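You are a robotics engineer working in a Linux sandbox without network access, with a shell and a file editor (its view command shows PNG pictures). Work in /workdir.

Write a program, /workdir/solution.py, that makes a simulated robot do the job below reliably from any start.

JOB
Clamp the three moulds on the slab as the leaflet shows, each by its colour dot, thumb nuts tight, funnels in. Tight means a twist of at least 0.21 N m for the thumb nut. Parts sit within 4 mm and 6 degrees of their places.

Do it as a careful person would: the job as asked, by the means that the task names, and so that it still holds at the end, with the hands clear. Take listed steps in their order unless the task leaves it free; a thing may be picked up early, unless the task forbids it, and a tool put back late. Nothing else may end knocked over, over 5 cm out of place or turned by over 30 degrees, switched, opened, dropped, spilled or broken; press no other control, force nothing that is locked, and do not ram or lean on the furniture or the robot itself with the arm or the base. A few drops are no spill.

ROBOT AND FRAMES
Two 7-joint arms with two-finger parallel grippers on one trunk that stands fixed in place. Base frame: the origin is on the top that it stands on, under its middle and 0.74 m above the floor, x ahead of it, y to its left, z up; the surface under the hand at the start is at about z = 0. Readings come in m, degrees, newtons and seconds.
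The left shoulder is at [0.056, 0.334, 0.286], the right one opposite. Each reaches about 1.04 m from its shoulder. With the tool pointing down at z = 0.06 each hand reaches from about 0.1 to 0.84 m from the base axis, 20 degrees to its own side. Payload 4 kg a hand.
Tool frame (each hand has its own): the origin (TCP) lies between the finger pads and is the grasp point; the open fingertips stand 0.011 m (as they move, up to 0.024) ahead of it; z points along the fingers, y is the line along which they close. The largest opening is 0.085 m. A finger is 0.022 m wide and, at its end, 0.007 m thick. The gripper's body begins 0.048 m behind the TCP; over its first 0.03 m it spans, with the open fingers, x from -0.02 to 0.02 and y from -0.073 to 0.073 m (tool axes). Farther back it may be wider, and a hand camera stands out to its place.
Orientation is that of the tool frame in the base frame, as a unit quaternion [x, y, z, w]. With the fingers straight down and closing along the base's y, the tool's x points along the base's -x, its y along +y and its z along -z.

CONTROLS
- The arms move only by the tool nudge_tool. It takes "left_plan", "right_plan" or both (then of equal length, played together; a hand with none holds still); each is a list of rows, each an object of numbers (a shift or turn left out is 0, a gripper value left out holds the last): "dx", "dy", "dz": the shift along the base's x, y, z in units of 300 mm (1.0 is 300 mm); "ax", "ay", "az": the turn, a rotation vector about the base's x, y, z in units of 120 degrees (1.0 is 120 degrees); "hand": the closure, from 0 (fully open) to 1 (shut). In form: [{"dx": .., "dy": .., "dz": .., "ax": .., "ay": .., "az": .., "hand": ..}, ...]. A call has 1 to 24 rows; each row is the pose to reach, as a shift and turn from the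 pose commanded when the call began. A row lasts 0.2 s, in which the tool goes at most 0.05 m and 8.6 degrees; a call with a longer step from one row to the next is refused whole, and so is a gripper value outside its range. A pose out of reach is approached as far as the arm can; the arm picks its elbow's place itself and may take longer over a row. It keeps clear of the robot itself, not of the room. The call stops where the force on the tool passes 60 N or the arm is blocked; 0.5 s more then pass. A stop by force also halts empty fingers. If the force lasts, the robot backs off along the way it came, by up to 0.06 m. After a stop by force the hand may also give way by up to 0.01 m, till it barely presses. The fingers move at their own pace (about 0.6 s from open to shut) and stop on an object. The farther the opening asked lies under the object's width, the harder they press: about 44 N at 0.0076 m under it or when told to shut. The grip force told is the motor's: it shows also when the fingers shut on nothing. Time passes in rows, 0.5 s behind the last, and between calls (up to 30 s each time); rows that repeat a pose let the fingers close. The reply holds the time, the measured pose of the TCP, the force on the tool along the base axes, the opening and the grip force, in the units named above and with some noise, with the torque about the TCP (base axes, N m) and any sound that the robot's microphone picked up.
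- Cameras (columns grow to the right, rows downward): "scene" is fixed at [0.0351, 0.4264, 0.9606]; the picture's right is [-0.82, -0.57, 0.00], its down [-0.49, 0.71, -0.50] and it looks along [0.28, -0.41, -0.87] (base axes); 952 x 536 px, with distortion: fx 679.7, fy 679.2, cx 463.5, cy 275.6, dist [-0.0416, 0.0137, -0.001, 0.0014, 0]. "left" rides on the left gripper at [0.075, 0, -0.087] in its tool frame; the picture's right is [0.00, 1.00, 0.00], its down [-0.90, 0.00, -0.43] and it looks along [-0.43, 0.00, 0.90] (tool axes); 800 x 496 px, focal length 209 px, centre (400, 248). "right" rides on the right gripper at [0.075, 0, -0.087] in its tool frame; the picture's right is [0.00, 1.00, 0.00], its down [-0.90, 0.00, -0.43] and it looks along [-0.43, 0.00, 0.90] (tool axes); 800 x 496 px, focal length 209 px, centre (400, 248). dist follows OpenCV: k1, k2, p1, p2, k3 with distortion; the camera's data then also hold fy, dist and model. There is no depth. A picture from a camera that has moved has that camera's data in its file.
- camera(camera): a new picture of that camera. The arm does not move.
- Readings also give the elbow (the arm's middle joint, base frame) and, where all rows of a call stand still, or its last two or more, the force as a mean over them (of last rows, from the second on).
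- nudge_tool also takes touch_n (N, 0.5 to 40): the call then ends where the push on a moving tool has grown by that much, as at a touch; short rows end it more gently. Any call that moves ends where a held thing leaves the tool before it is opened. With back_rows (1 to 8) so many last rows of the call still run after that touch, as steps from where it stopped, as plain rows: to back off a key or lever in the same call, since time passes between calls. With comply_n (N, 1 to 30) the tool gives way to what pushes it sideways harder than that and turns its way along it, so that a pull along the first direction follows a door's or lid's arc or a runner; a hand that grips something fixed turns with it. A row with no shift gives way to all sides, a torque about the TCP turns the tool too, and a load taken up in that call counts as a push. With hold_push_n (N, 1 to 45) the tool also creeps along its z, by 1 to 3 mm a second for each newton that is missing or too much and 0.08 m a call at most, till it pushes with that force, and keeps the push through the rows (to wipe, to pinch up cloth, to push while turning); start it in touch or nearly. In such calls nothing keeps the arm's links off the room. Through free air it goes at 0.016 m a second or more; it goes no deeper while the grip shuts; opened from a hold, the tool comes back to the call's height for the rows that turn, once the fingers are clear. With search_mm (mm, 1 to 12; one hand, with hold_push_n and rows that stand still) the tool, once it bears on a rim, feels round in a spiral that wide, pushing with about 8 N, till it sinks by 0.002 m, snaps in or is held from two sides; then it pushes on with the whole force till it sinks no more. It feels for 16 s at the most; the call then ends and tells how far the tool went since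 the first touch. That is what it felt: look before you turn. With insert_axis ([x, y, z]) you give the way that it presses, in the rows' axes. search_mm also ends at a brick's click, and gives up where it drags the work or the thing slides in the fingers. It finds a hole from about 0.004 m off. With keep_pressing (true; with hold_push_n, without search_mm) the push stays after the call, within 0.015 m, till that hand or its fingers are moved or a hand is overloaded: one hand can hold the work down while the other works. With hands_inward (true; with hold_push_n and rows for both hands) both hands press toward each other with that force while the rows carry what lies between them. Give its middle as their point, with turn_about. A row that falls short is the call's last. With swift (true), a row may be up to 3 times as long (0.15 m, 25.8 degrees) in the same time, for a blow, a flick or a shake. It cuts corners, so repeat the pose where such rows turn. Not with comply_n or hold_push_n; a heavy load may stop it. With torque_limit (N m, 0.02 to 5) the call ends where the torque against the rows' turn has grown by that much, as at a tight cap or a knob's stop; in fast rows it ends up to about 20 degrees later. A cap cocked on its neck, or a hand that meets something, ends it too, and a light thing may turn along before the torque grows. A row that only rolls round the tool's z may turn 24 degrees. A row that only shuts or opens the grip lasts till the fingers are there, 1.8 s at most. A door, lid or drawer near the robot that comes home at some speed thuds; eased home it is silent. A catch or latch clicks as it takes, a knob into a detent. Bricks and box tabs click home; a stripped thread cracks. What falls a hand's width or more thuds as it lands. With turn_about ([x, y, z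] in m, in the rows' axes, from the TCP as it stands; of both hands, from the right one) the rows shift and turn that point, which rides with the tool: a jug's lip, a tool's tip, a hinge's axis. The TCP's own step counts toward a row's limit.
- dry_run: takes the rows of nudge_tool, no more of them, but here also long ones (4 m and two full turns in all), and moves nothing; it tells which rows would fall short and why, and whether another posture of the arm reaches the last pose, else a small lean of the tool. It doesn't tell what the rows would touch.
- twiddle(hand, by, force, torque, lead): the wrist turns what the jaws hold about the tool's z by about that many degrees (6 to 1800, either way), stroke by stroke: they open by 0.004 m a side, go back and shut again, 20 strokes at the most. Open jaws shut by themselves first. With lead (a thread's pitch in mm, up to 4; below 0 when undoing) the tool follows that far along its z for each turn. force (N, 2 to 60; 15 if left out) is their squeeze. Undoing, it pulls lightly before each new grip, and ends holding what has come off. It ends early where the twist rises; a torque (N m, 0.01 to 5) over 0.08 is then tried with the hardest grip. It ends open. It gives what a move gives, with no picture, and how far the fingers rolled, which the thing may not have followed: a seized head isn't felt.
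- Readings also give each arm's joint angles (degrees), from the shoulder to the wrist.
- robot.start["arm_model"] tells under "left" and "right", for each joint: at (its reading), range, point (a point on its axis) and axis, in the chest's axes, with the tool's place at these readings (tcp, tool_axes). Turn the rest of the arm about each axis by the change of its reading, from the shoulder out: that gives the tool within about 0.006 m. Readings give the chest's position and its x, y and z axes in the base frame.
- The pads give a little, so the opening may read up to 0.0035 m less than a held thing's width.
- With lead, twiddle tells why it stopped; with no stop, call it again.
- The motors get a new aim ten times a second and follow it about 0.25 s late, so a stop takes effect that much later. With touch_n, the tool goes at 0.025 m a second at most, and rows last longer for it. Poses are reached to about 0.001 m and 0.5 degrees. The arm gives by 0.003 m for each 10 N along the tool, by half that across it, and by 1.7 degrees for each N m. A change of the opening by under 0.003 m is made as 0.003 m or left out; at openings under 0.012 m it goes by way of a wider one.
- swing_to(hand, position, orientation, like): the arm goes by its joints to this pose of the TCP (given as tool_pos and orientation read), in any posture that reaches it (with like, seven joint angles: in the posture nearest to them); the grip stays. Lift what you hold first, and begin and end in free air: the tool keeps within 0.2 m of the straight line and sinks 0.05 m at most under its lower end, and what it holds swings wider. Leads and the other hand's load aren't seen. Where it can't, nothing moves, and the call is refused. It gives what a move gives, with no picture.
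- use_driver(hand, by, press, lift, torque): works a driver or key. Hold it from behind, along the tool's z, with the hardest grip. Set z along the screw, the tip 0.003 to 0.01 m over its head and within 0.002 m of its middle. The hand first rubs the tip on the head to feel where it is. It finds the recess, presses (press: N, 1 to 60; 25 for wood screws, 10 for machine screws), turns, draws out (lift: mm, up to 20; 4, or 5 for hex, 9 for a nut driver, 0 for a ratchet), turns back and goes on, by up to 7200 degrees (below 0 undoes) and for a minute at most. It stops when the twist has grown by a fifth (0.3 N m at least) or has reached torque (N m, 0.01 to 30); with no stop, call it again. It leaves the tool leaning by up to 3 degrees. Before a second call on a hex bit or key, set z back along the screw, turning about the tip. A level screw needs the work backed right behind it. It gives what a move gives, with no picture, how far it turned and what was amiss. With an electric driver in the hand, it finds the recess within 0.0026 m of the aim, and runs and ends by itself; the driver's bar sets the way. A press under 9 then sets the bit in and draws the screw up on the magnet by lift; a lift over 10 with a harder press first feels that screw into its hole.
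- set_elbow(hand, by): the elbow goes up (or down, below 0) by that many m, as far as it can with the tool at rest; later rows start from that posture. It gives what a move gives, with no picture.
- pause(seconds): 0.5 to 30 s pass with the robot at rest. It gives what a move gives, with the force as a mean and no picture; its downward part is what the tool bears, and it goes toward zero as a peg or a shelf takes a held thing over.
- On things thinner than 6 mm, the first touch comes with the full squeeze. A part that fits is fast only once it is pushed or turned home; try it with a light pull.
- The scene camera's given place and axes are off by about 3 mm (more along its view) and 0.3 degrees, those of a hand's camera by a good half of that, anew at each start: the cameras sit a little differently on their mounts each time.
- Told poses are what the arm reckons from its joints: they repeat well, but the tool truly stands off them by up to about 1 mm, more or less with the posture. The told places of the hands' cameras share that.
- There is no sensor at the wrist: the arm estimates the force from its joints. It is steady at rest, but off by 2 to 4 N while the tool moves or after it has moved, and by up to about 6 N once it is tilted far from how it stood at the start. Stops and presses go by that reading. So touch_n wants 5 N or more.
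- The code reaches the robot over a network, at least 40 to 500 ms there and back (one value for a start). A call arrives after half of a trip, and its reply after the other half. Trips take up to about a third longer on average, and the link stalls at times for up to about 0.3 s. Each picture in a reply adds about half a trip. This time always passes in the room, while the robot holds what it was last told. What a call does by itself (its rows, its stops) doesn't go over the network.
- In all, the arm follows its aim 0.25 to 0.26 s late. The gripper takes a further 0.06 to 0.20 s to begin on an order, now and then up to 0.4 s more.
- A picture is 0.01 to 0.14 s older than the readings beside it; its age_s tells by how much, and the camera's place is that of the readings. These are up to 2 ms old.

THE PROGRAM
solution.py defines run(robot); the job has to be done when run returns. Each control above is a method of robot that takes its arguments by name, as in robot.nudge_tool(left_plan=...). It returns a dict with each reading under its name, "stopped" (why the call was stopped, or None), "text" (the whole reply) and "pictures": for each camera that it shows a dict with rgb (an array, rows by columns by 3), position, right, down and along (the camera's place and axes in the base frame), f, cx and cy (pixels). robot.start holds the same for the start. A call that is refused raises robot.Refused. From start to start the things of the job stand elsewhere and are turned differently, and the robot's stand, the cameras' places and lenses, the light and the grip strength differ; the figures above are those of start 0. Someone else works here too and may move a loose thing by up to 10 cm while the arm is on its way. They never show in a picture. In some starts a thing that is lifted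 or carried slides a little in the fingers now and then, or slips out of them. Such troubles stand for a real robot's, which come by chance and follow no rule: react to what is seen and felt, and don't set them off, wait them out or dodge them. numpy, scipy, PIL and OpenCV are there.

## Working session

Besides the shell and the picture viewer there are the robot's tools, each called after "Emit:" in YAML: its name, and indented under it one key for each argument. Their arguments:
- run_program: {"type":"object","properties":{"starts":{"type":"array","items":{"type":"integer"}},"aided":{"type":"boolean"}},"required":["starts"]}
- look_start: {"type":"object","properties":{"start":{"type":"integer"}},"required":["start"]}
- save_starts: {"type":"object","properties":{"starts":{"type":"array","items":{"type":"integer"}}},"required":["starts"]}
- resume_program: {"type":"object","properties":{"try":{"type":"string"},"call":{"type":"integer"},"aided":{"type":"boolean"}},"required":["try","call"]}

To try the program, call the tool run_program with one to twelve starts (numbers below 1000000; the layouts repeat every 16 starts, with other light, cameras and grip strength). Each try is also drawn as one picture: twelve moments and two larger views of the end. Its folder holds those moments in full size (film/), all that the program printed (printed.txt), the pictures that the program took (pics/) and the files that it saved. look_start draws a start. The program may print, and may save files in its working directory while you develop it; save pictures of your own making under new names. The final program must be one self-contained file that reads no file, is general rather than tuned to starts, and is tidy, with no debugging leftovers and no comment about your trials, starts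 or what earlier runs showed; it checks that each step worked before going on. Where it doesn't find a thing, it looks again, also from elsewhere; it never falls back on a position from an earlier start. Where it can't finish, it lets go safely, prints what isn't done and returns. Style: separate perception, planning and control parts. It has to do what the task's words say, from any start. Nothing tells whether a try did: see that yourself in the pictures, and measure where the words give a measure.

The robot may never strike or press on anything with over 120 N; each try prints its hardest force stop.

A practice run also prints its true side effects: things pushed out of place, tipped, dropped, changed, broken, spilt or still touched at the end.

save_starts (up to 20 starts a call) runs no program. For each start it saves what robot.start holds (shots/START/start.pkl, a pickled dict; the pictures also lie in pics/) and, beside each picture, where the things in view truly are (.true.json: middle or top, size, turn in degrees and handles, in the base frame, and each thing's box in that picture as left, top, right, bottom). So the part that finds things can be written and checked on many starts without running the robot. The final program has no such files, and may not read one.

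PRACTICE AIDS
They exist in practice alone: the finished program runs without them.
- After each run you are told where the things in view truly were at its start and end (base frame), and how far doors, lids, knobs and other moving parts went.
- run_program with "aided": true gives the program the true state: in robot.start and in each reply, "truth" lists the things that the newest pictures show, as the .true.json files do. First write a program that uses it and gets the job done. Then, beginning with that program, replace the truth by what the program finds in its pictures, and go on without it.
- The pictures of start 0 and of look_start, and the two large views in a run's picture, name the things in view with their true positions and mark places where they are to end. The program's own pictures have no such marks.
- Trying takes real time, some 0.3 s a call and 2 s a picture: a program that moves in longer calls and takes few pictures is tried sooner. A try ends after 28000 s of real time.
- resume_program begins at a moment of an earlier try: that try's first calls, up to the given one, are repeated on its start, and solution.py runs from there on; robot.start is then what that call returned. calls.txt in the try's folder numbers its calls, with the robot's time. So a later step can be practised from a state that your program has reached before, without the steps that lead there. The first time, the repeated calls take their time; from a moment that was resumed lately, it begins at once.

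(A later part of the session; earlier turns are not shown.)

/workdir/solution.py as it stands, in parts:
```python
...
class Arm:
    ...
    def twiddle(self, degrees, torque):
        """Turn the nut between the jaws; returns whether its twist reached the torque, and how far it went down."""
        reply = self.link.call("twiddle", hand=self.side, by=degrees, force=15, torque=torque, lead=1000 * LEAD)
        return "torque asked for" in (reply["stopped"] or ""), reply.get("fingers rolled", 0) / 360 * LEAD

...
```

```bash
cd /workdir && md5sum solution.py dev/final_solution.py && ls runs | tail -3 && grep -h -i "twiddle\|torque asked" runs/027_start28[0-3]/log.txt | cut -c1-420 | head -24; grep -n "def tighten" -A24 solution.py; grep -n -i "nut" solution.py | sed -n 1,50p | cut -c1-200
```

```text
9134346629239b2d32c95b19b31a2704  solution.py
9134346629239b2d32c95b19b31a2704  dev/final_solution.py
030_start200007
030_start210011
031_start100000
 706 #395 twiddle 30.0 0.0456 d[230.7 44.7 114.3] r[11.1 -179.3 0.4]
 771 #397 twiddle 840.0 0.0456 d[230.9 44.7 114.2] r[148.9 99.6 0.5]
 832 #399 twiddle 720.0 0.046 d[231.2 45.2 111.6] r[-149.9 -99.5 -0.9]
 897 #401   stopped twiddle the twist at the wrist rose to the torque asked for
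 897 #401 twiddle 553.0 0.0449 d[231.3 44.4 108.4] r[55.0 -170.7 -0.5]
1205 #550 twiddle 30.0 0.0439 d[435.4 175.1 115.5] r[-176.0 35.0 -1.1]
1269 #552 twiddle 940.0 0.0439 d[437.2 175.1 112.6] r[93.4 153.4 0.5]
1344 #554 twiddle 900.0 0.0439 d[437.3 175.4 109.3] r[-93.4 -153.3 0.4]
1384 #556   stopped twiddle the twist at the wrist rose to the torque asked for
1384 #556 twiddle 258.0 0.0439 d[437.2 175.4 108.9] r[111.1 -141.3 0.9]
 766 #436 twiddle 30.0 0.0468 d[269.7 106.0 114.0] r[153.8 92.2 -1.3]
 831 #438 twiddle 920.0 0.0471 d[270.5 105.0 112.0] r[64.4 -168.0 -0.7]
 892 #440 twiddle 720.0 0.0471 d[270.9 105.0 111.5] r[64.5 -167.6 -0.9]
 948 #442   stopped twiddle the twist at the wrist rose to the torque asked for
 948 #442 twiddle 463.0 0.0468 d[270.3 105.1 108.3] r[166.9 -67.1 -0.2]
1086 #521 twiddle 30.0 0.0453 d[257.2 -137.1 112.9] r[-118.7 -135.1 -1.6]
1148 #523 twiddle 730.0 0.0459 d[257.6 -137.2 113.4] r[130.1 124.0 0.4]
1220 #525 twiddle 900.0 0.044 d[257.3 -137.0 108.9] r[129.9 123.1 -0.7]
1274 #527   stopped twiddle the twist at the wrist rose to the torque asked for
1274 #527 twiddle 490.0 0.044 d[258.0 -137.2 108.7] r[1.6 179.8 0.4]
1179 #657 twiddle 30.0 0.0424 d[179.7 198.4 110.9] r[-138.7 114.0 -0.5]
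1253 #659 twiddle 930.0 0.0429 d[182.2 194.2 112.7] r[-104.4 145.5 -0.7]
1313 #661 twiddle 720.0 0.0429 d[182.7 194.0 111.3] r[105.0 -146.0 -0.2]
1366 #663   stopped twiddle the twist at the wrist rose to the torque asked for
2496:    def tighten(self, arm, height):
2497-        """Turn the held nut down from a height in bouts, between which the open fingers are set square round it again."""
2498-        nut, grasp, bottom = self.held, self.transfer.grasp, self.transfer.seat.pose(self.transfer.place)[2, 3]
2499-        nut.pose, self.held = shift(*(arm.pose @ self.in_hand)[:2, 3], height), None
2500-        for bout in range(8):
2501-            is_tight, sunk = arm.twiddle(1800 if bout else 30, NUT_TORQUE)
2502-            if arm.opening < grasp.width - 0.005:
2503-                self.bench.lose(nut)
2504-                raise Trouble("the nut has come off its stud")
2505-            if is_tight and bout:
2506-                return
2507-            nut.pose[2, 3] = max(nut.pose[2, 3] - sunk, bottom)
2508-            arm.set_opening(max(arm.opening, grasp.width + 0.008))
2509-            square = pose(nut.pose[:3, 3] + grasp.tool[2, 3] * Z) @ turn(Z, yaw_of(arm.pose @ DOWN)) @ DOWN
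2510-            arm.nudge(*difference(arm.pose, square), 0.002, touch_n=8)
2511-        raise Trouble("the nut does not come tight")
2512-
2513-    def check_seated(self, thing, view):
2514-        """Make sure that a part sits in its place on the slab, with more looks from elsewhere if in doubt."""
2515-        thing.fitted = True
2516-        results = [self.bench.misfit(view, thing)]
2517-        if results[0][0] is None or results[0][0] > SEATED:
2518-            for other in self.look_round(thing.middle, CLOSE_LOOKS, yaw_of(view.tool @ DOWN) + np.array([90, 200])):
2519-                results.append(self.bench.misfit(other, thing))
2520-        results = sorted((result for result in results if result[0] is not None), key=lambda result: result[0])
1:"""Clamp three moulds on the slab: frame, blocks, covers, bar, thumb nuts, funnels."""
194:NUT, SPOUT, FUNNEL = 0.017, 0.016, 0.044
195:BOSS = 0.0098  # the radius of the brass foot of a nut
196:LEAD, THREAD = 0.00125, 0.0076  # how far a nut goes down in one turn, and in all
347:def nut_shape():
348:    shape = Shape((0.031, 0.0285, NUT))
352:    for height, facing in ((0.0048, -Z), (NUT, Z)):
354:    shape.add_hole((0, 0, NUT), 0.0042)
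357:    shape.solids += [Solid.rod((0, 0, 0.0048), (0, 0, NUT), 0.0137), Solid.rod((0, 0, 0), (0, 0, 0.0048), BOSS)]
394:    "nut": nut_shape(),
439:LONG, SOFT, ROUND = ("frame", "bar"), ("block", "cover"), ("nut", "funnel")
445:             nut=[np.eye(4), turn(Y, 90), turn(Y, 180)], funnel=[np.eye(4), turn(Y, LYING_TILT), turn(Y, 90), turn(Y, 180)])
720:SURE_AGREEMENT = {"nut": GOOD_AGREEMENT, "funnel": 0.75}  # a round outline fits fairly well in wrong poses too
859:        self.find_greys([kind for kind, _ in wanted if kind in ("nut", "funnel")])
893:        """Nuts and funnels; a funnel may stand, sit in the holder or lie on its side."""
900:        if "nut" in kinds:
901:            guesses = [Thing("nut", place @ turn(Z, yaw)) for place in low for yaw in (0, 30)]
937:        """A nut is much darker than the table in places, and a funnel is lighter in places."""
942:        if thing.kind == "nut":
1038:BRASS = ("yellow", "wood")  # what the boss under a nut is taken for
1065:        if self.thing.kind == "nut":
1130:        turns = (6, 1, 1) if thing.kind in LONG else (6, 6, 15 if thing.kind == "nut" else 6)
1166:    height = {"block": BLOCK, "nut": NUT + 0.0048}.get(thing.kind, thing.shape.size[2])
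1170:    if thing.kind == "nut":
1178:def brass_share(views, nut):
1179:    """How much of the brass boss under a nut shows where it should."""
1181:    points = apply(nut.pose, np.vstack([0.007 * ring - 0.0005 * Z, (BOSS + 0.0005) * ring + 0.002 * Z]))
1182:    shown = [view.labels_at(points[None])[0][view.shows(points, nut.solids(), 0.0)] for view in views]
1201:PARTS = ([(kind, "") for kind in ("slab", "frame", "bar", "holder", "nut", "nut", "funnel", "funnel", "funnel")]
1314:        starts = [place @ turn(Z, spin) for spin in ((0, 20, 40) if thing.kind == "nut" else (0,))]
1377:        spin = {"nut": 8, "funnel": 0.1}.get(thing.kind, lean)
1700:         "cover": (COVER / 2, 0.0045), "nut": (0.011, 0.0025), "funnel": (CUP, 0.003)}
1712:        places = turns_of(middle @ spin_of(kind, start), 24 if kind == "nut" else 12)
1713:        return [(place, 0.030 if kind == "nut" else width, 2 * (kind == "nut" and index % 2)) for index, place in enumerate(places)]
1737:    grasps, least_depth = [], -0.001 if kind == "nut" else -0.006  # by which the fingertips pass the middle
1819:        if self.thing.kind == "nut" and seat.anchor:
2098:        """Turn the nut between the jaws; returns whether its twist reached the torque, and how far it went down."""
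2303:NUT_TORQUE = 0.32
2340:        to_screw = thing.kind == "nut" and transfer.seat.anchor
2398:        least, most = {"nut": (-0.003, 0.0025), "funnel": (-0.003, 0.001)}.get(thing.kind, (-0.005, 0.002))
2420:            slid = spread_of(5, 0.7, 5, 0.5, 8, 12 if thing.kind == "nut" else 0.5)
2482:        """Set the nut on its stud and start it, without letting go until the thread holds it; then tighten it."""
2494:        raise Trouble("the nut does not find its stud")
2497:        """Turn the held nut down from a height in bouts, between which the open fingers are set square round it again."""
2498:        nut, grasp, bottom = self.held, self.transfer.grasp, self.transfer.seat.pose(self.transfer.place)[2, 3]
2499:        nut.pose, self.held = shift(*(arm.pose @ self.in_hand)[:2, 3], height), None
2501:            is_tight, sunk = arm.twiddle(1800 if bout else 30, NUT_TORQUE)
2503:                self.bench.lose(nut)
2504:                raise Trouble("the nut has come off its stud")
2507:            nut.pose[2, 3] = max(nut.pose[2, 3] - sunk, bottom)
```

```bash
cd /workdir && cat > dev/probe_twist.py <<'E'
import numpy as np
from scipy.spatial.transform import Rotation as R
def yaw(robot, xy):
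    rep = robot.camera(camera="right")
    return [t["yaw"] for t in rep.get("truth", []) if "nut" in t["name"] and np.hypot(*(np.array(t["centre"][:2])-xy))<0.02]
def twist(robot, n):
    v = [robot.pause(seconds=0.5)["right_ft_torque"][2] for _ in range(n)]
    return np.mean(v), np.std(v)
def run(robot):
    for xy, turn in (((0.235,-0.057),-14), ((0.476,-0.021),-126+120)):
        q = (R.from_euler("z", turn, degrees=True)*R.from_quat([0,1,0,0])).as_quat().tolist()
        robot.nudge_tool(right_plan=[{"hand":0.45}]*3)
        robot.swing_to(hand="right", position=[xy[0],xy[1],0.22], orientation=q)
        r = robot.nudge_tool(right_plan=[{"dz":-0.04*k/0.3} for k in (1,2,2.5)])
        z = r["right_tool_pos"][2]
        r = robot.nudge_tool(right_plan=[{"dz":(0.105-z)/0.3}], touch_n=8)
        robot.nudge_tool(right_plan=[{"az":2/120}]*2); robot.nudge_tool(right_plan=[{"az":-1/120}]*2); robot.nudge_tool(right_plan=[{"az":-1/120}]*2)
        t0, sd = twist(robot, 40)
        print("free", round(t0,3), round(sd,3), yaw(robot, xy))
        r = robot.nudge_tool(right_plan=[{"hand":1}]*3)
        print("gripped", r["right_finger_gap"], round(twist(robot, 20)[0]-t0,3), yaw(robot, xy))
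        total=0
        for k in range(14):
            r = robot.nudge_tool(right_plan=[{"az":-1.5/120}]*3); total+=1.5
            t = twist(robot, 20)[0]-t0
            print(total, round(t,3), r["right_finger_gap"], yaw(robot, xy), end=" | ")
            if abs(t)>0.36: break
        print()
        robot.nudge_tool(right_plan=[{"hand":0.45}]*3)
        print("free again", round(twist(robot, 40)[0]-t0,3), yaw(robot, xy))
        robot.nudge_tool(right_plan=[{"dz":0.04*k/0.3} for k in (1,2,3)])
    robot.swing_to(hand="right", position=[0.4,-0.4,0.3], orientation=[0,1,0,0])
E
cp dev/probe_twist.py solution.py
```

```text
(no output)
```

Emit:
resume_program:
  try: "030_start100000"
  call: 543
  aided: true

```text
start 100000: the program ran to its end; ended at 2001 s after 843 calls; force stops 0; side effects: none; picture: runs/032_start100000/film.png
truly, at the start (base frame, m): clamping slab middle [0.356, -0.039, 0.045], turned -171.0 degrees; pocket frame middle [0.434, 0.104, 0.023], turned 174.0 degrees; clamp bar middle [0.269, -0.264, 0.006], turned -10.0 degrees; pink mould block middle [0.636, 0.282, 0.015], turned -74.0 degrees; pink mould cover middle [0.504, 0.416, 0.011], turned -60.0 degrees; small funnel middle [0.168, -0.247, 0.023], turned -170.0 degrees; blue mould block middle [0.376, 0.338, 0.015], turned 43.0 degrees; blue mould cover middle [0.184, 0.262, 0.011], turned 29.0 degrees; small funnel middle [0.233, -0.246, 0.034], turned -67.0 degrees; yellow mould block middle [0.472, 0.253, 0.015], turned -61.0 degrees; yellow mould cover middle [0.341, 0.208, 0.011], turned -142.0 degrees; small funnel middle [0.355, -0.425, 0.022], turned 177.0 degrees; thumb nut middle [0.279, -0.487, 0.009], turned -77.0 degrees; thumb nut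 middle [0.401, -0.498, 0.009], turned -122.0 degrees; leaflet middle [0.664, -0.175, 0.133], turned -93.0 degrees; wood stain tin middle [0.68, 0.45, 0.059], turned -78.0 degrees
truly, at the end (base frame, m): clamping slab middle [0.356, -0.039, 0.045], turned -172.0 degrees; pocket frame middle [0.357, -0.039, 0.045], turned -172.0 degrees; clamp bar middle [0.357, -0.04, 0.074], turned 8.0 degrees; pink mould block middle [0.416, -0.03, 0.037], turned -172.0 degrees; pink mould cover middle [0.415, -0.03, 0.057], turned -172.0 degrees; small funnel middle [0.416, -0.031, 0.086], turned -134.0 degrees; blue mould block middle [0.357, -0.038, 0.037], turned 8.0 degrees; blue mould cover middle [0.356, -0.038, 0.057], turned 8.0 degrees; small funnel middle [0.356, -0.039, 0.086], turned 30.0 degrees; yellow mould block middle [0.297, -0.047, 0.037], turned -172.0 degrees; yellow mould cover middle [0.297, -0.046, 0.057], turned -172.0 degrees; small funnel middle [0.298, -0.049, 0.086], turned -55.0 degrees; thumb nut middle [0.236, -0.057, 0.088], turned -12.0 degrees; thumb nut middle [0.477, -0.022, 0.088], turned -138.0 degrees; funnel holder middle [0.371, -0.371, 0.014], turned -90.0 degrees; lid middle [0.66, -0.61, 0.1], turned -107.0 degrees
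free 0.095 0.012 [-14.0]
gripped 0.0308 -0.004 [-14.0]
1.5 -0.01 0.0308 [-14.0] | 3.0 -0.008 0.0308 [-14.0] | 4.5 -0.015 0.0308 [-13.0] | 6.0 -0.082 0.0308 [-13.0] | 7.5 -0.126 0.0304 [-11.0] | 9.0 -0.223 0.03 [-9.0] | 10.5 -0.272 0.0296 [-5.0] | 12.0 -0.053 0.0288 [-4.0] | 13.5 -0.127 0.0284 [-5.0] | 15.0 -0.122 0.0284 [-7.0] | 16.5 -0.038 0.0284 [-8.0] | 18.0 0.037 0.0284 [-9.0] | 19.5 0.013 0.0284 [-11.0] | 21.0 -0.02 0.0288 [-12.0] | 
free again -0.206 [-12.0]
free 0.059 0.009 [-126.0]
gripped 0.0296 -0.136 [-123.0]
1.5 -0.113 0.0288 [-121.0] | 3.0 -0.144 0.0284 [-122.0] | 4.5 -0.081 0.0284 [-123.0] | 6.0 -0.058 0.0284 [-124.0] | 7.5 0.046 0.0284 [-126.0] | 9.0 0.088 0.0284 [-127.0] | 10.5 0.034 0.0288 [-128.0] | 12.0 0.004 0.0288 [-130.0] | 13.5 -0.001 0.0288 [-131.0] | 15.0 0.033 0.0288 [-133.0] | 16.5 0.015 0.0288 [-134.0] | 18.0 0.014 0.0288 [-135.0] | 19.5 0.063 0.0288 [-137.0] | 21.0 0.113 0.0288 [-138.0] | 
free again -0.134 [-138.0]
```

```bash
cd /workdir && cp dev/final_solution.py solution.py && md5sum solution.py
```

```text
9134346629239b2d32c95b19b31a2704  solution.py
```

```bash
cd /workdir && md5sum solution.py dev/final_solution.py && for d in $(ls runs | cut -d_ -f1 | sort -u); do f=$(ls -d runs/${d}_* | head -1); echo "$f: $(grep -h -o 'NUT_TORQUE *= *[0-9.]*\|torque=[0-9.]*\|torque_limit=[0-9.]*' $f/solution.py | sort -u | tr '\n' ' ')"; done; grep -l -i "twist" runs/*/printed.txt | head -20; ls dev *.md 2>/dev/null; ls -la --time-style=full-iso runs/031_start100000 runs/032_start100000 | cut -c24-120
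```

```text
9134346629239b2d32c95b19b31a2704  solution.py
9134346629239b2d32c95b19b31a2704  dev/final_solution.py
runs/002_start9: 
runs/003_start9: 
runs/005_start9: 
runs/006_start9: 
runs/007_start160: 
runs/008_start162: 
runs/009_start166: torque=0.32 
runs/010_start172: 
runs/011_start172: 
runs/012_start164: torque=0.32 
runs/013_start177: torque=0.32 
runs/014_start192: NUT_TORQUE = 0.32 torque= 
runs/018_start208: NUT_TORQUE = 0.32 torque= 
runs/019_start219: torque=0.32 
runs/020_start219: torque=0.32 
runs/021_start225: NUT_TORQUE = 0.32 torque= 
runs/022_start260: NUT_TORQUE = 0.32 torque= 
runs/023_start260: NUT_TORQUE = 0.32 torque= 
runs/024_start265: 
runs/025_start265: 
runs/026_start265: 
runs/027_start279: NUT_TORQUE = 0.32 torque= 
runs/028_start400: NUT_TORQUE = 0.32 torque= 
runs/029_start12347: NUT_TORQUE = 0.32 torque= 
runs/030_start100000: NUT_TORQUE = 0.32 torque= 
runs/031_start100000: 
runs/032_start100000: 
dev:
basic.py
collect.py
data.py
drops.py
exp1.py
final_solution.py
hooks.py
inject.py
kin0.py
lib.py
lint.py
measure.py
probe_twist.py
rect.py
sets.py
shapes_dev.py
show.sh
strip.py
table.py
tile.py
truth.py


ent    4096 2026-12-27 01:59:46.141781814 +0000 .
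ent    4096 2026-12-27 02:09:19.813802781 +0000 ..
ent   12805 1970-01-01 00:00:00.000000000 +0000 calls.txt
ent    4096 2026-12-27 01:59:46.133781813 +0000 film
ent 1562534 1970-01-01 00:00:00.000000000 +0000 film.png
ent    4096 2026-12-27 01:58:46.340364820 +0000 pics
ent    1014 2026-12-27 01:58:46.357779629 +0000 printed.txt
ent    1640 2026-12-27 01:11:50.258834451 +0000 solution.py



ent    4096 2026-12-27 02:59:04.957911885 +0000 .
ent    4096 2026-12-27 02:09:19.813802781 +0000 ..
ent   28570 1970-01-01 00:00:00.000000000 +0000 calls.txt
ent    4096 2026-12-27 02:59:04.905911884 +0000 film
ent 1344761 1970-01-01 00:00:00.000000000 +0000 film.png
ent    4096 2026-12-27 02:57:53.063589098 +0000 pics
ent     959 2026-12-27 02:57:53.073909258 +0000 printed.txt
ent    1875 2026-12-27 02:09:19.818881131 +0000 solution.py
```

```bash
cd /workdir && grep -h -i "twist\|crack\|strip" runs/00*/printed.txt runs/01[0-3]*/printed.txt 2>/dev/null | cut -c1-600 | head -30
```

```text
(no output)
```

```bash
cd /workdir && for f in runs/00[2-8]_start9 runs/010_* runs/011_* runs/019_* runs/020_*; do echo "== $f $(wc -c < $f/printed.txt) $(grep -c twiddle $f/calls.txt)"; grep -n "twiddle" $f/solution.py | head -4 | cut -c1-220; grep -i "roll\|torque" $f/printed.txt | head -6 | cut -c1-700; done 2>/dev/null | head -70; sed -n 2040,2104p solution.py; sed -n 2480,2495p solution.py
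```

```text
== runs/002_start9 4060 0
left_ft_torque: [0.01, -0.03, -0.01]
right_ft_torque: [-0.03, 0.03, -0.06]
== runs/003_start9 0 0
== runs/005_start9 28151 0
left_ft_torque: [0.18, 0.15, -0.05]
right_ft_torque: [-0.45, -0.05, 0.11]
left_ft_torque: [0.3, 0.06, 0.04]
right_ft_torque: [-0.45, -0.06, 0.1]
left_ft_torque: [0.31, 0.08, 0.03]
right_ft_torque: [-0.49, -0.05, 0.1]
== runs/006_start9 3609 0
== runs/010_start172 3344 0
['stopped', 'text', 'clock', 'left_tool_pos', 'left_orientation', 'left_contact_force', 'left_ft_torque', 'left_finger_gap', 'left_gripper_force', 'left_joint angles', 'left_elbow', 'right_tool_pos', 'right_orientation', 'right_contact_force', 'right_ft_torque', 'right_finger_gap', 'right_gripper_force', 'right_joint angles', 'right_elbow', "right joints allow a turn about the tool's z of", 'chest position', 'chest axes', 'truth', 'pictures', 'arm_model']
left_ft_torque: [0.25, -0.11, -0.19]
right_ft_torque: [-0.16, 0.03, 0.14]
left_ft_torque: [0.25, -0.11, -0.19]
== runs/011_start172 2926 0
== runs/019_start219 2887 12
10:        r=robot.twiddle(hand="right",by=90,force=15,torque=0.32,lead=1.25)
left_ft_torque: [-0.2, 0.18, -0.07]
right_ft_torque: [-0.08, -0.09, 0.06]
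fingers rolled: 90.0
== runs/020_start219 1140 7
12:        r=robot.twiddle(hand="right",by=90,force=15,torque=0.32,lead=1.25)
        """Go straight to a pose through free air."""
        self.check_arrival(target, self.nudge(*difference(self.pose, target), step), tolerance)

    def check_arrival(self, target, stopped, tolerance):
        if stopped:
            raise Moved(f"the {self.side} arm met something ({stopped})")
        offset, rotation = difference(self.pose, target)
        if np.linalg.norm(offset) > tolerance or np.linalg.norm(rotation) > 400 * tolerance:
            raise Trouble(f"the {self.side} hand did not get there")

    def swing(self, joints):
        """Go by the joints to a posture, in stages short enough to keep near the straight line."""
        start, end = self.joints, joints
        way = self.chain.forward(np.linspace(start, end, 21))[2][:, :3, 3]
        bow = np.linalg.norm(way - np.linspace(way[0], way[-1], 21), axis=1).max()
        if bow < 0.12 and way[:, 2].min() > min(way[0, 2], way[-1, 2]) - 0.025:
            target = self.chain.tool_at(end)
            try:
                reply = self.link.call("swing_to", hand=self.side, position=target[:3, 3].tolist(), like=np.degrees(end).tolist(),
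                                       orientation=Rotation.from_matrix(target[:3, :3]).as_quat().tolist())
                self.check_arrival(target, reply["stopped"], 0.01)
                return
            except Refusal:
                if np.abs(end - start).max() < 0.6:
                    raise
        self.swing((start + end) / 2)
        self.swing(end)

    def align(self, target, tolerance=0.0003):
        """Take out the small error that a move leaves."""
        for _ in range(3):
            offset, rotation = difference(self.pose, target)
            if np.linalg.norm(offset) < tolerance and np.linalg.norm(rotation) < 0.25:
                return
            self.nudge(offset, rotation)

    def creep(self, point, step, force=8):
        """Go straight to a point, or until the hand meets something; returns whether it did."""
        return bool(self.nudge(point - self.pose[:3, 3], step=step, touch_n=force))

    def lower(self, height, step):
        """Go straight down to a height, or until the hand meets something; returns whether it did."""
        return self.creep(np.r_[self.pose[:2, 3], height], step)

    def feel_in(self):
        """Let the held part bear lightly on a rim and feel round; returns whether it went in."""
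        height = self.pose[2, 3]
        reply = self.play([self.row()] * 2, hold_push_n=8, search_mm=3, insert_axis=[0, 0, -1])
        return "it sank" in (reply["stopped"] or "") or height - self.pose[2, 3] > 0.0015

    def holds_fast(self):
        """Try what the fingers hold with two light pulls, the first of which may only take off a push."""
        height = self.pose[2, 3]
        for _ in range(2):
            self.creep(self.pose[:3, 3] + 0.004 * Z, 0.001, 7)
        return self.pose[2, 3] - height < 0.0025

    def twiddle(self, degrees, torque):
        """Turn the nut between the jaws; returns whether its twist reached the torque, and how far it went down."""
        reply = self.link.call("twiddle", hand=self.side, by=degrees, force=15, torque=torque, lead=1000 * LEAD)
        return "torque asked for" in (reply["stopped"] or ""), reply.get("fingers rolled", 0) / 360 * LEAD

    def settle(self):
        self.link.call("pause", seconds=1.0)


    def screw_on(self, arm):
        """Set the nut on its stud and start it, without letting go until the thread holds it; then tighten it."""
        depth = self.transfer.seat.depth
        for attempt in range(5):
            bottom = self.line_up(arm, depth + 0.004)[2, 3]
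            arm.lower(bottom - 0.002, 0.001)
            if attempt or arm.pose[2, 3] > bottom + depth - 0.0012:
                arm.feel_in()
            for degrees in (20, -45):
                arm.nudge(rotation=degrees * Z)
            if arm.holds_fast():
                self.tighten(arm, self.transfer.seat.pose(self.transfer.place)[2, 3] + THREAD)
                return
        raise Trouble("the nut does not find its stud")
```

```bash
cd /workdir && cat > dev/probe_twist.py <<'E'
import numpy as np
from scipy.spatial.transform import Rotation as R
def truth(robot, xy):
    rep = robot.camera(camera="right")
    T = rep.get("truth", [])
    nut = [t for t in T if "nut" in t["name"] and np.hypot(*(np.array(t["centre"][:2])-xy))<0.03]
    slab = [(t["centre"][:2], t["yaw"]) for t in T if "slab" in t["name"]]
    return nut[0]["yaw"], slab, rep
def tool_yaw(r):
    m = (R.from_quat(r["right_orientation"])*R.from_quat([0,1,0,0]).inv()).as_matrix()
    return np.degrees(np.arctan2(m[1,0], m[0,0]))
def roll(robot, deg, n=None):
    n = n or max(1, int(np.ceil(abs(deg)/8)))
    return robot.nudge_tool(right_plan=[{"az":deg/120*(k+1)/n} for k in range(n)])
def measure(robot, xy):
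    y0, slab, rep = truth(robot, xy)
    d = (y0+22.5-tool_yaw(rep)+22.5) % 45 - 22.5
    roll(robot, d)
    a = robot.pause(seconds=0.5)
    g = robot.nudge_tool(right_plan=[{"hand":1}])
    b = robot.pause(seconds=0.5)
    c = roll(robot, -6, 3)
    p1 = robot.pause(seconds=0.5); p2 = robot.pause(seconds=0.5)
    robot.nudge_tool(right_plan=[{"hand":0.53}])
    e = robot.pause(seconds=0.5)
    y1, slab, _ = truth(robot, xy)
    T = lambda r: r["right_ft_torque"][2]
    print(f"  measure: nut {y0}->{y1} gap {g['right_finger_gap']} grip {T(b)-T(a):.2f} offs {T(a):.2f}/{T(e):.2f} held {T(c)-T(e):.2f} {T(p1)-T(e):.2f} {T(p2)-T(e):.2f}"
          f" spring {(tool_yaw(p1)-tool_yaw(e))/1.7:.2f} slab {slab}")
def run(robot):
    for xy, turn, torques in (((0.235,-0.057),-14+22.5,(0.32,0.45,0.6)), ((0.476,-0.021),-126+112.5,(0.4,0.5,0.7,0.9))):
        xy = np.array(xy)
        q = (R.from_euler("z", turn, degrees=True)*R.from_quat([0,1,0,0])).as_quat().tolist()
        robot.nudge_tool(right_plan=[{"hand":0.5}]*3)
        robot.swing_to(hand="right", position=[xy[0],xy[1],0.2], orientation=q)
        r = robot.nudge_tool(right_plan=[{"dz":-0.04*k/0.3} for k in (1,2)])
        r = robot.nudge_tool(right_plan=[{"dz":(0.107-r["right_tool_pos"][2])/0.3}])
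        print("nut", xy)
        measure(robot, xy)
        for torque in torques:
            r = robot.twiddle(hand="right", by=120, force=15, torque=torque, lead=1.25)
            print("twiddle", torque, r["stopped"], r.get("fingers rolled"), [l for l in r["text"].splitlines() if "sound" in l or "twist" in l or "heard" in l])
            measure(robot, xy)
        robot.nudge_tool(right_plan=[{"dz":0.04*k/0.3} for k in (1,2,3)])
    robot.swing_to(hand="right", position=[0.4,-0.4,0.3], orientation=[0,1,0,0])
E
python3 -m py_compile dev/probe_twist.py && cp dev/probe_twist.py solution.py
```

```text
(no output)
```

Emit:
resume_program:
  try: "030_start100000"
  call: 543
  aided: true

```text
start 100000: the program crashed; ended at 1130 s after 5 calls; force stops 0; side effects: none; picture: runs/033_start100000/film.png
truly, at the start (base frame, m): clamping slab middle [0.356, -0.039, 0.045], turned -171.0 degrees; pocket frame middle [0.434, 0.104, 0.023], turned 174.0 degrees; clamp bar middle [0.269, -0.264, 0.006], turned -10.0 degrees; pink mould block middle [0.636, 0.282, 0.015], turned -74.0 degrees; pink mould cover middle [0.504, 0.416, 0.011], turned -60.0 degrees; small funnel middle [0.168, -0.247, 0.023], turned -170.0 degrees; blue mould block middle [0.376, 0.338, 0.015], turned 43.0 degrees; blue mould cover middle [0.184, 0.262, 0.011], turned 29.0 degrees; small funnel middle [0.233, -0.246, 0.034], turned -67.0 degrees; yellow mould block middle [0.472, 0.253, 0.015], turned -61.0 degrees; yellow mould cover middle [0.341, 0.208, 0.011], turned -142.0 degrees; small funnel middle [0.355, -0.425, 0.022], turned 177.0 degrees; thumb nut middle [0.279, -0.487, 0.009], turned -77.0 degrees; thumb nut middle [0.401, -0.498, 0.009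], turned -122.0 degrees; leaflet middle [0.664, -0.175, 0.133], turned -93.0 degrees; wood stain tin middle [0.68, 0.45, 0.059], turned -78.0 degrees
truly, at the end (base frame, m): clamping slab middle [0.356, -0.039, 0.045], turned -171.0 degrees; pocket frame middle [0.356, -0.039, 0.045], turned -172.0 degrees; clamp bar middle [0.356, -0.039, 0.074], turned 9.0 degrees; pink mould block middle [0.415, -0.03, 0.037], turned -172.0 degrees; pink mould cover middle [0.415, -0.03, 0.057], turned -171.0 degrees; small funnel middle [0.416, -0.03, 0.086], turned -134.0 degrees; blue mould block middle [0.355, -0.038, 0.037], turned 8.0 degrees; blue mould cover middle [0.355, -0.038, 0.057], turned 8.0 degrees; small funnel middle [0.356, -0.039, 0.086], turned 30.0 degrees; yellow mould block middle [0.296, -0.047, 0.037], turned -172.0 degrees; yellow mould cover middle [0.295, -0.047, 0.057], turned -171.0 degrees; small funnel middle [0.297, -0.049, 0.086], turned -55.0 degrees; thumb nut middle [0.235, -0.057, 0.088], turned -14.0 degrees; thumb nut middle [0.476, -0.021, 0.088], turned -126.0 degrees; funnel holder middle [0.371, -0.371, 0.014], turned -90.0 degrees; leaflet middle [0.664, -0.175, 0.133], turned -93.0 degrees
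nut [ 0.235 -0.057]
Traceback (most recent call last):
  File "solution.py", line 39, in run
    measure(robot, xy)
    ~~~~~~~^^^^^^^^^^^
  File "solution.py", line 17, in measure
    d = (y0+22.5-tool_yaw(rep)+22.5) % 45 - 22.5
                 ~~~~~~~~^^^^^
  File "solution.py", line 10, in tool_yaw
    m = (R.from_quat(r["right_orientation"])*R.from_quat([0,1,0,0]).inv()).as_matrix()
                     ~^^^^^^^^^^^^^^^^^^^^^
KeyError: 'right_orientation'
```

```bash
cd /workdir && cp dev/final_solution.py solution.py && md5sum solution.py
```

```text
9134346629239b2d32c95b19b31a2704  solution.py
```

```bash
cd /workdir && sed -i 's/tool_yaw(rep)+22.5/tool_yaw(robot.pause(seconds=0.5))+22.5/' dev/probe_twist.py && cp dev/probe_twist.py solution.py
```

```text
(no output)
```

Emit:
resume_program:
  try: "030_start100000"
  call: 543
  aided: true

```text
start 100000: the program ran to its end; ended at 1316 s after 126 calls; force stops 0; side effects: none; picture: runs/034_start100000/film.png
truly, at the start (base frame, m): clamping slab middle [0.356, -0.039, 0.045], turned -171.0 degrees; pocket frame middle [0.434, 0.104, 0.023], turned 174.0 degrees; clamp bar middle [0.269, -0.264, 0.006], turned -10.0 degrees; pink mould block middle [0.636, 0.282, 0.015], turned -74.0 degrees; pink mould cover middle [0.504, 0.416, 0.011], turned -60.0 degrees; small funnel middle [0.168, -0.247, 0.023], turned -170.0 degrees; blue mould block middle [0.376, 0.338, 0.015], turned 43.0 degrees; blue mould cover middle [0.184, 0.262, 0.011], turned 29.0 degrees; small funnel middle [0.233, -0.246, 0.034], turned -67.0 degrees; yellow mould block middle [0.472, 0.253, 0.015], turned -61.0 degrees; yellow mould cover middle [0.341, 0.208, 0.011], turned -142.0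 degrees; small funnel middle [0.355, -0.425, 0.022], turned 177.0 degrees; thumb nut middle [0.279, -0.487, 0.009], turned -77.0 degrees; thumb nut middle [0.401, -0.498, 0.009], turned -122.0 degrees; leaflet middle [0.664, -0.175, 0.133], turned -93.0 degrees; wood stain tin middle [0.68, 0.45, 0.059], turned -78.0 degrees
truly, at the end (base frame, m): clamping slab middle [0.356, -0.039, 0.045], turned -171.0 degrees; pocket frame middle [0.356, -0.039, 0.045], turned -172.0 degrees; clamp bar middle [0.356, -0.039, 0.074], turned 9.0 degrees; pink mould block middle [0.415, -0.029, 0.037], turned -172.0 degrees; pink mould cover middle [0.415, -0.029, 0.057], turned -171.0 degrees; small funnel middle [0.416, -0.03, 0.086], turned -134.0 degrees; blue mould block middle [0.356, -0.038, 0.037], turned 8.0 degrees; blue mould cover middle [0.355, -0.038, 0.057], turned 8.0 degrees; small funnel middle [0.356, -0.039, 0.086], turned 30.0 degrees; yellow mould block middle [0.296, -0.047, 0.037], turned -172.0 degrees; yellow mould cover middle [0.296, -0.047, 0.057], turned -172.0 degrees; small funnel middle [0.297, -0.049, 0.086], turned -55.0 degrees; thumb nut middle [0.235, -0.057, 0.088], turned -33.0 degrees; thumb nut middle [0.476, -0.021, 0.088], turned -152.0 degrees; funnel holder middle [0.371, -0.371, 0.014], turned -90.0 degrees; lid middle [0.66, -0.61, 0.1], turned -107.0 degrees
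nut [ 0.235 -0.057]
  measure: nut -14.0->-19.0 gap 0.0284 grip -0.09 offs 0.06/0.08 held 0.30 0.39 0.00 spring 0.13 slab [([0.356, -0.039], -171.0)]
twiddle 0.32 the twist at the wrist rose to the torque asked for 0.0 ['stopped: the twist at the wrist rose to the torque asked for']
  measure: nut -21.0->-25.0 gap 0.0284 grip 0.16 offs 0.12/0.10 held 0.61 0.47 0.22 spring 0.40 slab [([0.356, -0.039], -171.0)]
twiddle 0.45 the twist at the wrist rose to the torque asked for 0.0 ['stopped: the twist at the wrist rose to the torque asked for']
  measure: nut -29.0->-32.0 gap 0.0284 grip 0.07 offs 0.01/0.03 held 0.38 0.56 0.51 spring 0.28 slab [([0.356, -0.039], -171.0)]
twiddle 0.6 None 120.0 []
  measure: nut -33.0->-33.0 gap 0.0288 grip -0.04 offs 0.05/0.01 held 0.53 0.40 0.41 spring 0.41 slab [([0.356, -0.039], -171.0)]
nut [ 0.476 -0.021]
  measure: nut -126.0->-131.0 gap 0.0288 grip -0.16 offs -0.04/-0.01 held 0.39 0.33 0.21 spring 0.13 slab [([0.356, -0.039], -171.0)]
twiddle 0.4 the twist at the wrist rose to the torque asked for 1.0 ['stopped: the twist at the wrist rose to the torque asked for']
  measure: nut -140.0->-144.0 gap 0.0284 grip 0.03 offs -0.04/-0.08 held 0.70 0.34 0.21 spring 0.34 slab [([0.356, -0.039], -171.0)]
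twiddle 0.5 the twist at the wrist rose to the torque asked for 0.0 ['stopped: the twist at the wrist rose to the torque asked for']
  measure: nut -149.0->-149.0 gap 0.0284 grip -0.04 offs 0.02/0.00 held 0.57 0.43 0.47 spring 0.36 slab [([0.356, -0.039], -171.0)]
twiddle 0.7 None 120.0 []
  measure: nut -150.0->-151.0 gap 0.0284 grip 0.09 offs 0.00/-0.01 held 0.58 0.12 0.33 spring 0.27 slab [([0.356, -0.039], -171.0)]
twiddle 0.9 None 120.0 []
  measure: nut -151.0->-152.0 gap 0.0284 grip -0.10 offs -0.02/0.04 held 0.69 0.64 0.40 spring 0.45 slab [([0.356, -0.039], -171.0)]
```

```bash
cd /workdir && cp dev/final_solution.py solution.py && md5sum solution.py
```

```text
9134346629239b2d32c95b19b31a2704  solution.py
```

```bash
cd /workdir && sed -n 1962,2040p solution.py && sed -n 1812,1830p solution.py && sed -n 2296,2402p solution.py && sed -n 2534,2665p solution.py
```

```text
class Trouble(Exception):
    """A step did not go as planned."""


class Moved(Trouble):
    """The bench is no longer as it was last surveyed."""


class Refusal(Trouble):
    """The robot would not carry out a call."""


class Link:
    """Passes calls to the robot and keeps its latest readings."""

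    def __init__(self, robot):
        self.robot, self.readings = robot, robot.start

    def call(self, control, **arguments):
        try:
            reply = getattr(self.robot, control)(**arguments)
        except self.robot.Refused as refusal:
            raise Refusal(f"{control} was refused: {refusal}") from refusal
        if "left_tool_pos" in reply:
            self.readings = reply
        if "left the tool" in (reply.get("stopped") or ""):
            raise Trouble("the part slipped out of the fingers")
        return reply


class Arm:
    """One arm with its gripper and its camera."""

    def __init__(self, link, side):
        self.link, self.side = link, side
        start = link.robot.start
        self.chain = Chain(start["arm_model"][side], np.array(start["chest position"]))
        self.other = self.mount_error = None
        self.bias = np.zeros(3)  # of the tool's reading against the camera's told place

    def reading(self, name):
        return self.link.readings[f"{self.side}_{name}"]

    @property
    def pose(self):
        return pose(self.reading("tool_pos") + self.bias, Rotation.from_quat(self.reading("orientation")).as_matrix())

    @property
    def joints(self):
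        return np.radians(self.reading("joint angles"))

    @property
    def opening(self):
        return float(self.reading("finger_gap"))

    @staticmethod
    def row(offset=(0, 0, 0), rotation=(0, 0, 0), closure=None):
        values = np.r_[np.array(offset) / 0.3, np.array(rotation) / 120]
        row = dict(zip(("dx", "dy", "dz", "ax", "ay", "az"), map(float, values)))
        return row if closure is None else {**row, "hand": float(closure)}

    def play(self, rows, **options):
        return self.link.call("nudge_tool", **{f"{self.side}_plan": rows}, **options)

    def nudge(self, offset=(0, 0, 0), rotation=(0, 0, 0), step=0.035, **options):
        """Shift and turn the tool; returns why it stopped early, or None."""
        offset, rotation = np.array(offset, float), np.array(rotation, float)
        count = int(max(np.linalg.norm(offset) / step, np.linalg.norm(rotation) / 7)) + 1
        calls = (count - 1) // 24 + 1
        shares = np.arange(1, -(-count // calls) + 1) / -(-count // calls) / calls
        for _ in range(calls):
            reply = self.play([self.row(share * offset, share * rotation) for share in shares], **options)
            if reply["stopped"]:
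                return reply["stopped"]
        return None

    def move(self, target, step=0.035, tolerance=0.005):
        """Go straight to a pose through free air."""
                    return [Stance(starts[np.abs(starts - ends[i]).max(1).argmin()], tool, way, grasp.width + gap, costs[i],
                                   way_out, ends[i]) for i in np.argsort(costs)[:3]]
        return []

    def holds(self, start, seat):
        """Pairs of side and grasp for going from a pose to a seat; what goes on the studs is held square or by its sides."""
        grasps = grasps_of(self.thing.kind, start, seat.pose(seat.places[0]), seat.rim)
        if self.thing.kind == "nut" and seat.anchor:
            grasps = [grasp for grasp in grasps if angle(grasp.tool[:3, 2], -Z) < 1]
        if self.thing.kind in LONG and seat.anchor:
            grasps = [grasp for grasp in grasps if abs(grasp.tool[1, 1]) > 0.9 and abs(grasp.tool[0, 3]) < 0.08]
        holds = [(side, replace(grasp, cost=grasp.cost + 3 * self.troubles(side, grasp))) for grasp in grasps for side in self.spaces]
        return sorted(holds, key=lambda hold: hold[1].cost)

    def troubles(self, side, grasp):
        """How often a hold like this one has gone wrong."""
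        return sum(side == other and np.linalg.norm(difference(grasp.tool, tool)[1]) < 35 for other, tool in self.thing.shunned)

    def transfers(self, start, seat, holds, slack=0.0):
        return False


# ============================================================================
# Control: taking parts and seating them
# ============================================================================

NUT_TORQUE = 0.32
SEATED = 0.0035


class Fitter(Scout):
    """Carries out transfers, and makes good what goes wrong in them."""

    transfer = None

    def planner(self, thing):
        chains, postures = ({side: getattr(arm, name) for side, arm in self.arms.items()} for name in ("chain", "joints"))
        return Planner(self.bench, chains, self.parks, postures, thing)

    def advance(self, things, seat):
        """Bring one of the things to the seat, or else to a stop on the way; failing both, push one to freer ground."""
        planners = [self.planner(thing) for thing in things]
        for way, planner in itertools.product((Planner.direct, Planner.relay), planners):
            if transfer := way(planner, seat):
                self.carry_out(planner.thing, transfer)
                return
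        if not seat.bears(things[0]) and (shove := planners[0].shove()):
            self.shove(things[0], *shove)
        raise Trouble(f"there was no way to take the {things[0].name}")

    def shove(self, thing, side, stance, push):
        arm = self.take_arm(side)
        arm.set_opening(0.0)
        self.travel(arm, stance.joints)
        arm.move(shift(z=0.04) @ stance.tool)
        self.bench.lose(thing)
        if not arm.lower(stance.tool[2, 3], 0.003):
            arm.creep(stance.tool[:3, 3] + push, 0.003)
            arm.nudge(-0.005 * unit(push))

    def carry_out(self, thing, transfer):
        arm, self.transfer = self.take_arm(transfer.side), transfer
        thing.shunned += ((transfer.side, transfer.grasp.tool),)
        to_screw = thing.kind == "nut" and transfer.seat.anchor
        self.reach(arm, thing)
        self.grip(arm, thing)
        if to_screw and transfer.seat.bears(thing) and arm.holds_fast():
            self.tighten(arm, thing.pose[2, 3])
        else:
            self.lift(arm, thing)
            self.travel(arm, transfer.put.joints)
            (self.screw_on if to_screw else self.put)(arm)
        arm.set_opening(transfer.put.opening)
        thing.pose, self.held = transfer.seat.pose(transfer.place), None
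        arm.nudge(transfer.put.way, step=0.02)
        if transfer.seat.anchor and transfer.seat.anchor.kind != "holder":
            self.check_seated(thing, arm.look())
        elif will_tip(thing.kind, thing.pose) or not self.bench.check_loose(arm.look(), thing, True):
            self.bench.lose(thing)
        thing.shunned = ()

    def reach(self, arm, thing):
        """Bring the open fingers round a part."""
        stance, grasp = self.transfer.pick, self.transfer.grasp
        back = pose(0.04 * unit(stance.way))
        arm.set_opening(stance.opening)
        self.travel(arm, stance.joints)
        for _ in range(2):
            view = arm.look()
            shown = self.bench.review(view, thing)
            goal = self.keeping_spin(thing, thing.pose, stance.tool @ inverse(grasp.tool)) @ grasp.tool
            offset, rotation = difference(stance.tool, goal)
            if not shown or np.linalg.norm(offset) > 0.012 or np.linalg.norm(rotation) > 12:
                raise Trouble(f"the {thing.name} is not where it was")
            arm.move(back @ goal)
        arm.align(back @ goal)
        if arm.creep(goal[:3, 3] + 0.003 * unit(stance.way), 0.004) or arm.creep(goal[:3, 3], 0.0015):
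            raise Trouble(f"the fingers met something at the {thing.name}")
        arm.align(goal, 0.0005)

    def grip(self, arm, thing):
        arm.set_opening(0.0)
        if not self.grips(arm, thing):
            arm.set_opening(self.transfer.pick.opening)
            self.bench.lose(thing)
            raise Trouble(f"the {thing.name} did not come between the fingers")
        self.held, self.in_hand = thing, inverse(self.transfer.grasp.tool)

    def lift(self, arm, thing):
        """Take the gripped part from its place."""
        stance, goal = self.transfer.pick, arm.pose
        if arm.creep(goal[:3, 3] + 0.012 * unit(stance.way), 0.004, 15):
            arm.creep(goal[:3, 3], 0.002)
            arm.set_opening(stance.opening)
            self.held = None
            raise Trouble(f"the {thing.name} is stuck")
        arm.move(pose(stance.way_out) @ goal, 0.02, 0.02)
        self.check_hold(arm, arm.look())

    def grips(self, arm, thing):
        """Whether the fingers stand as far apart as they should with the part between them."""
        least, most = {"nut": (-0.003, 0.0025), "funnel": (-0.003, 0.001)}.get(thing.kind, (-0.005, 0.002))
        return least < arm.opening - self.transfer.grasp.width < most

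    @staticmethod
    def keeping_spin(thing, place, former):
    def recover(self):
        """After a trouble: set down a part that is still held, give up one that is not, and draw the hand away."""
        arm, thing = self.working, self.held
        arm.settle()
        if thing:
            with suppress(Trouble):
                self.set_down(arm)
            thing.pose, self.held = arm.pose @ self.in_hand, None
            self.bench.lose(thing)
        self.withdraw(arm)

    def set_down(self, arm):
        """Leave what the hand still holds on bare table, or failing that on whatever is under it."""
        if arm.opening > 0.004:
            self.withdraw(arm)
            stance = self.planner(self.held).set_down(arm.side, Grasp(inverse(self.in_hand), arm.opening + 0.001, 0))
            if stance:
                with suppress(Trouble):
                    self.travel(arm, stance.joints)
                arm.settle()
        if arm.opening > 0.004:
            ground = arm.pose[2, 3] - apply(arm.pose @ self.in_hand, self.held.shape.corners)[:, 2].min()
            if not arm.lower(ground + 0.008, 0.003):
                arm.lower(ground - 0.01, 0.001)
            arm.set_opening(arm.opening + 0.012)


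# ============================================================================
# The job
# ============================================================================

MOST_TROUBLES, MOST_TRANSFERS = 9, 80  # for one step, and for the whole job


def leaflet_steps(bench):
    """The leaflet's steps in their order, each as a part's kind, its colour and its seat."""
    slab = bench.one("slab")
    yield "frame", "", Seat(slab, turns_of(shift(z=FRAME_FOOT), 2), STUD_TOP - FRAME_FOOT)
    frame = bench.one("frame")
    for colour, x in zip(bench.dots, STATIONS):
        sense = np.sign(frame.pose[:3, 0] @ slab.pose[:3, 0])
        yield "block", colour, Seat(frame, turns_of(shift(sense * x), 2), RAIL, RAIL)
    for colour in bench.dots:
        yield "cover", colour, Seat(bench.one("block", colour), turns_of(shift(z=BLOCK), 2), PIN)
    yield "bar", "", Seat(slab, turns_of(shift(z=BAR_TOP - BAR), 2), STUD_TOP - BAR_TOP + BAR)
    for x in (-STUD_X, STUD_X):
        yield "nut", "", Seat(slab, turns_of(shift(x, 0, BAR_TOP), 12), STUD_TOP - BAR_TOP, 0.0015)
    for x in STATIONS:
        yield "funnel", "", Seat(bench.one("bar"), turns_of(shift(x, 0, BAR - SPOUT), 12), SPOUT)


def next_step(bench):
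    """The first step whose seat has no part fitted in it, or None."""
    for kind, colour, seat in leaflet_steps(bench):
        if not any(thing.fitted and seat.bears(thing) for thing in bench.all(kind, colour)):
            return kind, colour, seat
    return None


def funnels_on(bench, thing):
    """The loose funnels that stand or lie on a part."""
    below = thing.solids()[0]
    return [funnel for funnel in bench.all("funnel") if not funnel.fitted and thing.kind == "bar"
            and below.gap(funnel.corners * [1, 1, 0] + below.place[2, 3] * Z).min() < 0.004]


def holder_seat(bench, funnel):
    """The holder's free holes."""
    holder, others = bench.one("holder"), [other for other in bench.all("funnel") if other is not funnel]
    if holder is None:
        raise Moved("the holder is not where it was")
    free = [x for x in STATIONS if all(np.linalg.norm((other.middle - apply(holder.pose, x * X))[:2]) > 0.04 for other in others)]
    if not free:
        raise Moved("the holder has no free hole")
    return Seat(holder, [place for x in free for place in turns_of(shift(x, 0, HOLDER - SPOUT), 12)], SPOUT)


def work_on(fitter, kind, colour, seat):
    """Do the next thing that a step needs: find its part, clear it, turn it or seat it."""
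    bench = fitter.bench
    for lost in [part for part in bench.missing() if part in bench.last_seen]:
        fitter.search(*lost)
    things = [thing for thing in bench.all(kind, colour) if not thing.fitted]
    if not things:
        fitter.search(kind, colour)
        if all(thing.fitted for thing in bench.all(kind, colour)):
            raise Trouble(f"the {f'{colour} {kind}'.strip()} is not to be found")
        return
    things = [thing for thing in things if seat.bears(thing)] or sorted(things, key=seat.distance)
    if things[0].studied and kind != "nut" and (place := seat.filled_by(things[0])) is not None:
        things[0].pose, things[0].fitted = place, True
        return
    if in_the_way := funnels_on(bench, things[0]):
        things, seat = in_the_way[:1], holder_seat(bench, in_the_way[0])
    fitter.advance(things, seat)


def assemble(fitter):
    bench, troubles, is_stale = fitter.bench, [], True
    for _ in range(MOST_TRANSFERS):
        try:
            if is_stale:
                fitter.take_stock()
            if not bench.dots:
                raise Moved("the slab and its dots are not to be found")
            is_stale, step = False, next_step(bench)
            if step is None:
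                fitter.check_funnels()
                return
            work_on(fitter, *step)
        except Trouble as trouble:
            print(trouble)
            with suppress(Trouble):
                fitter.recover()
            troubles.append(sum(thing.fitted for thing in bench.things))
            if troubles.count(troubles[-1]) >= MOST_TROUBLES:
                return
            is_stale = isinstance(trouble, Moved) or troubles.count(troubles[-1]) % 3 == 0


def run(robot):
    fitter = Fitter(robot)
    assemble(fitter)
    for arm in fitter.arms.values():
        with suppress(Trouble):
            fitter.park(arm)
    undone = [f"{colour} {kind}".strip() for kind, colour in PARTS if kind in GRIPS]
    for thing in fitter.bench.things:
        if thing.fitted:
            undone.remove(thing.name)
    print("Not fitted: " + ", ".join(undone) if undone else "The moulds are clamped and the funnels are in.")
```

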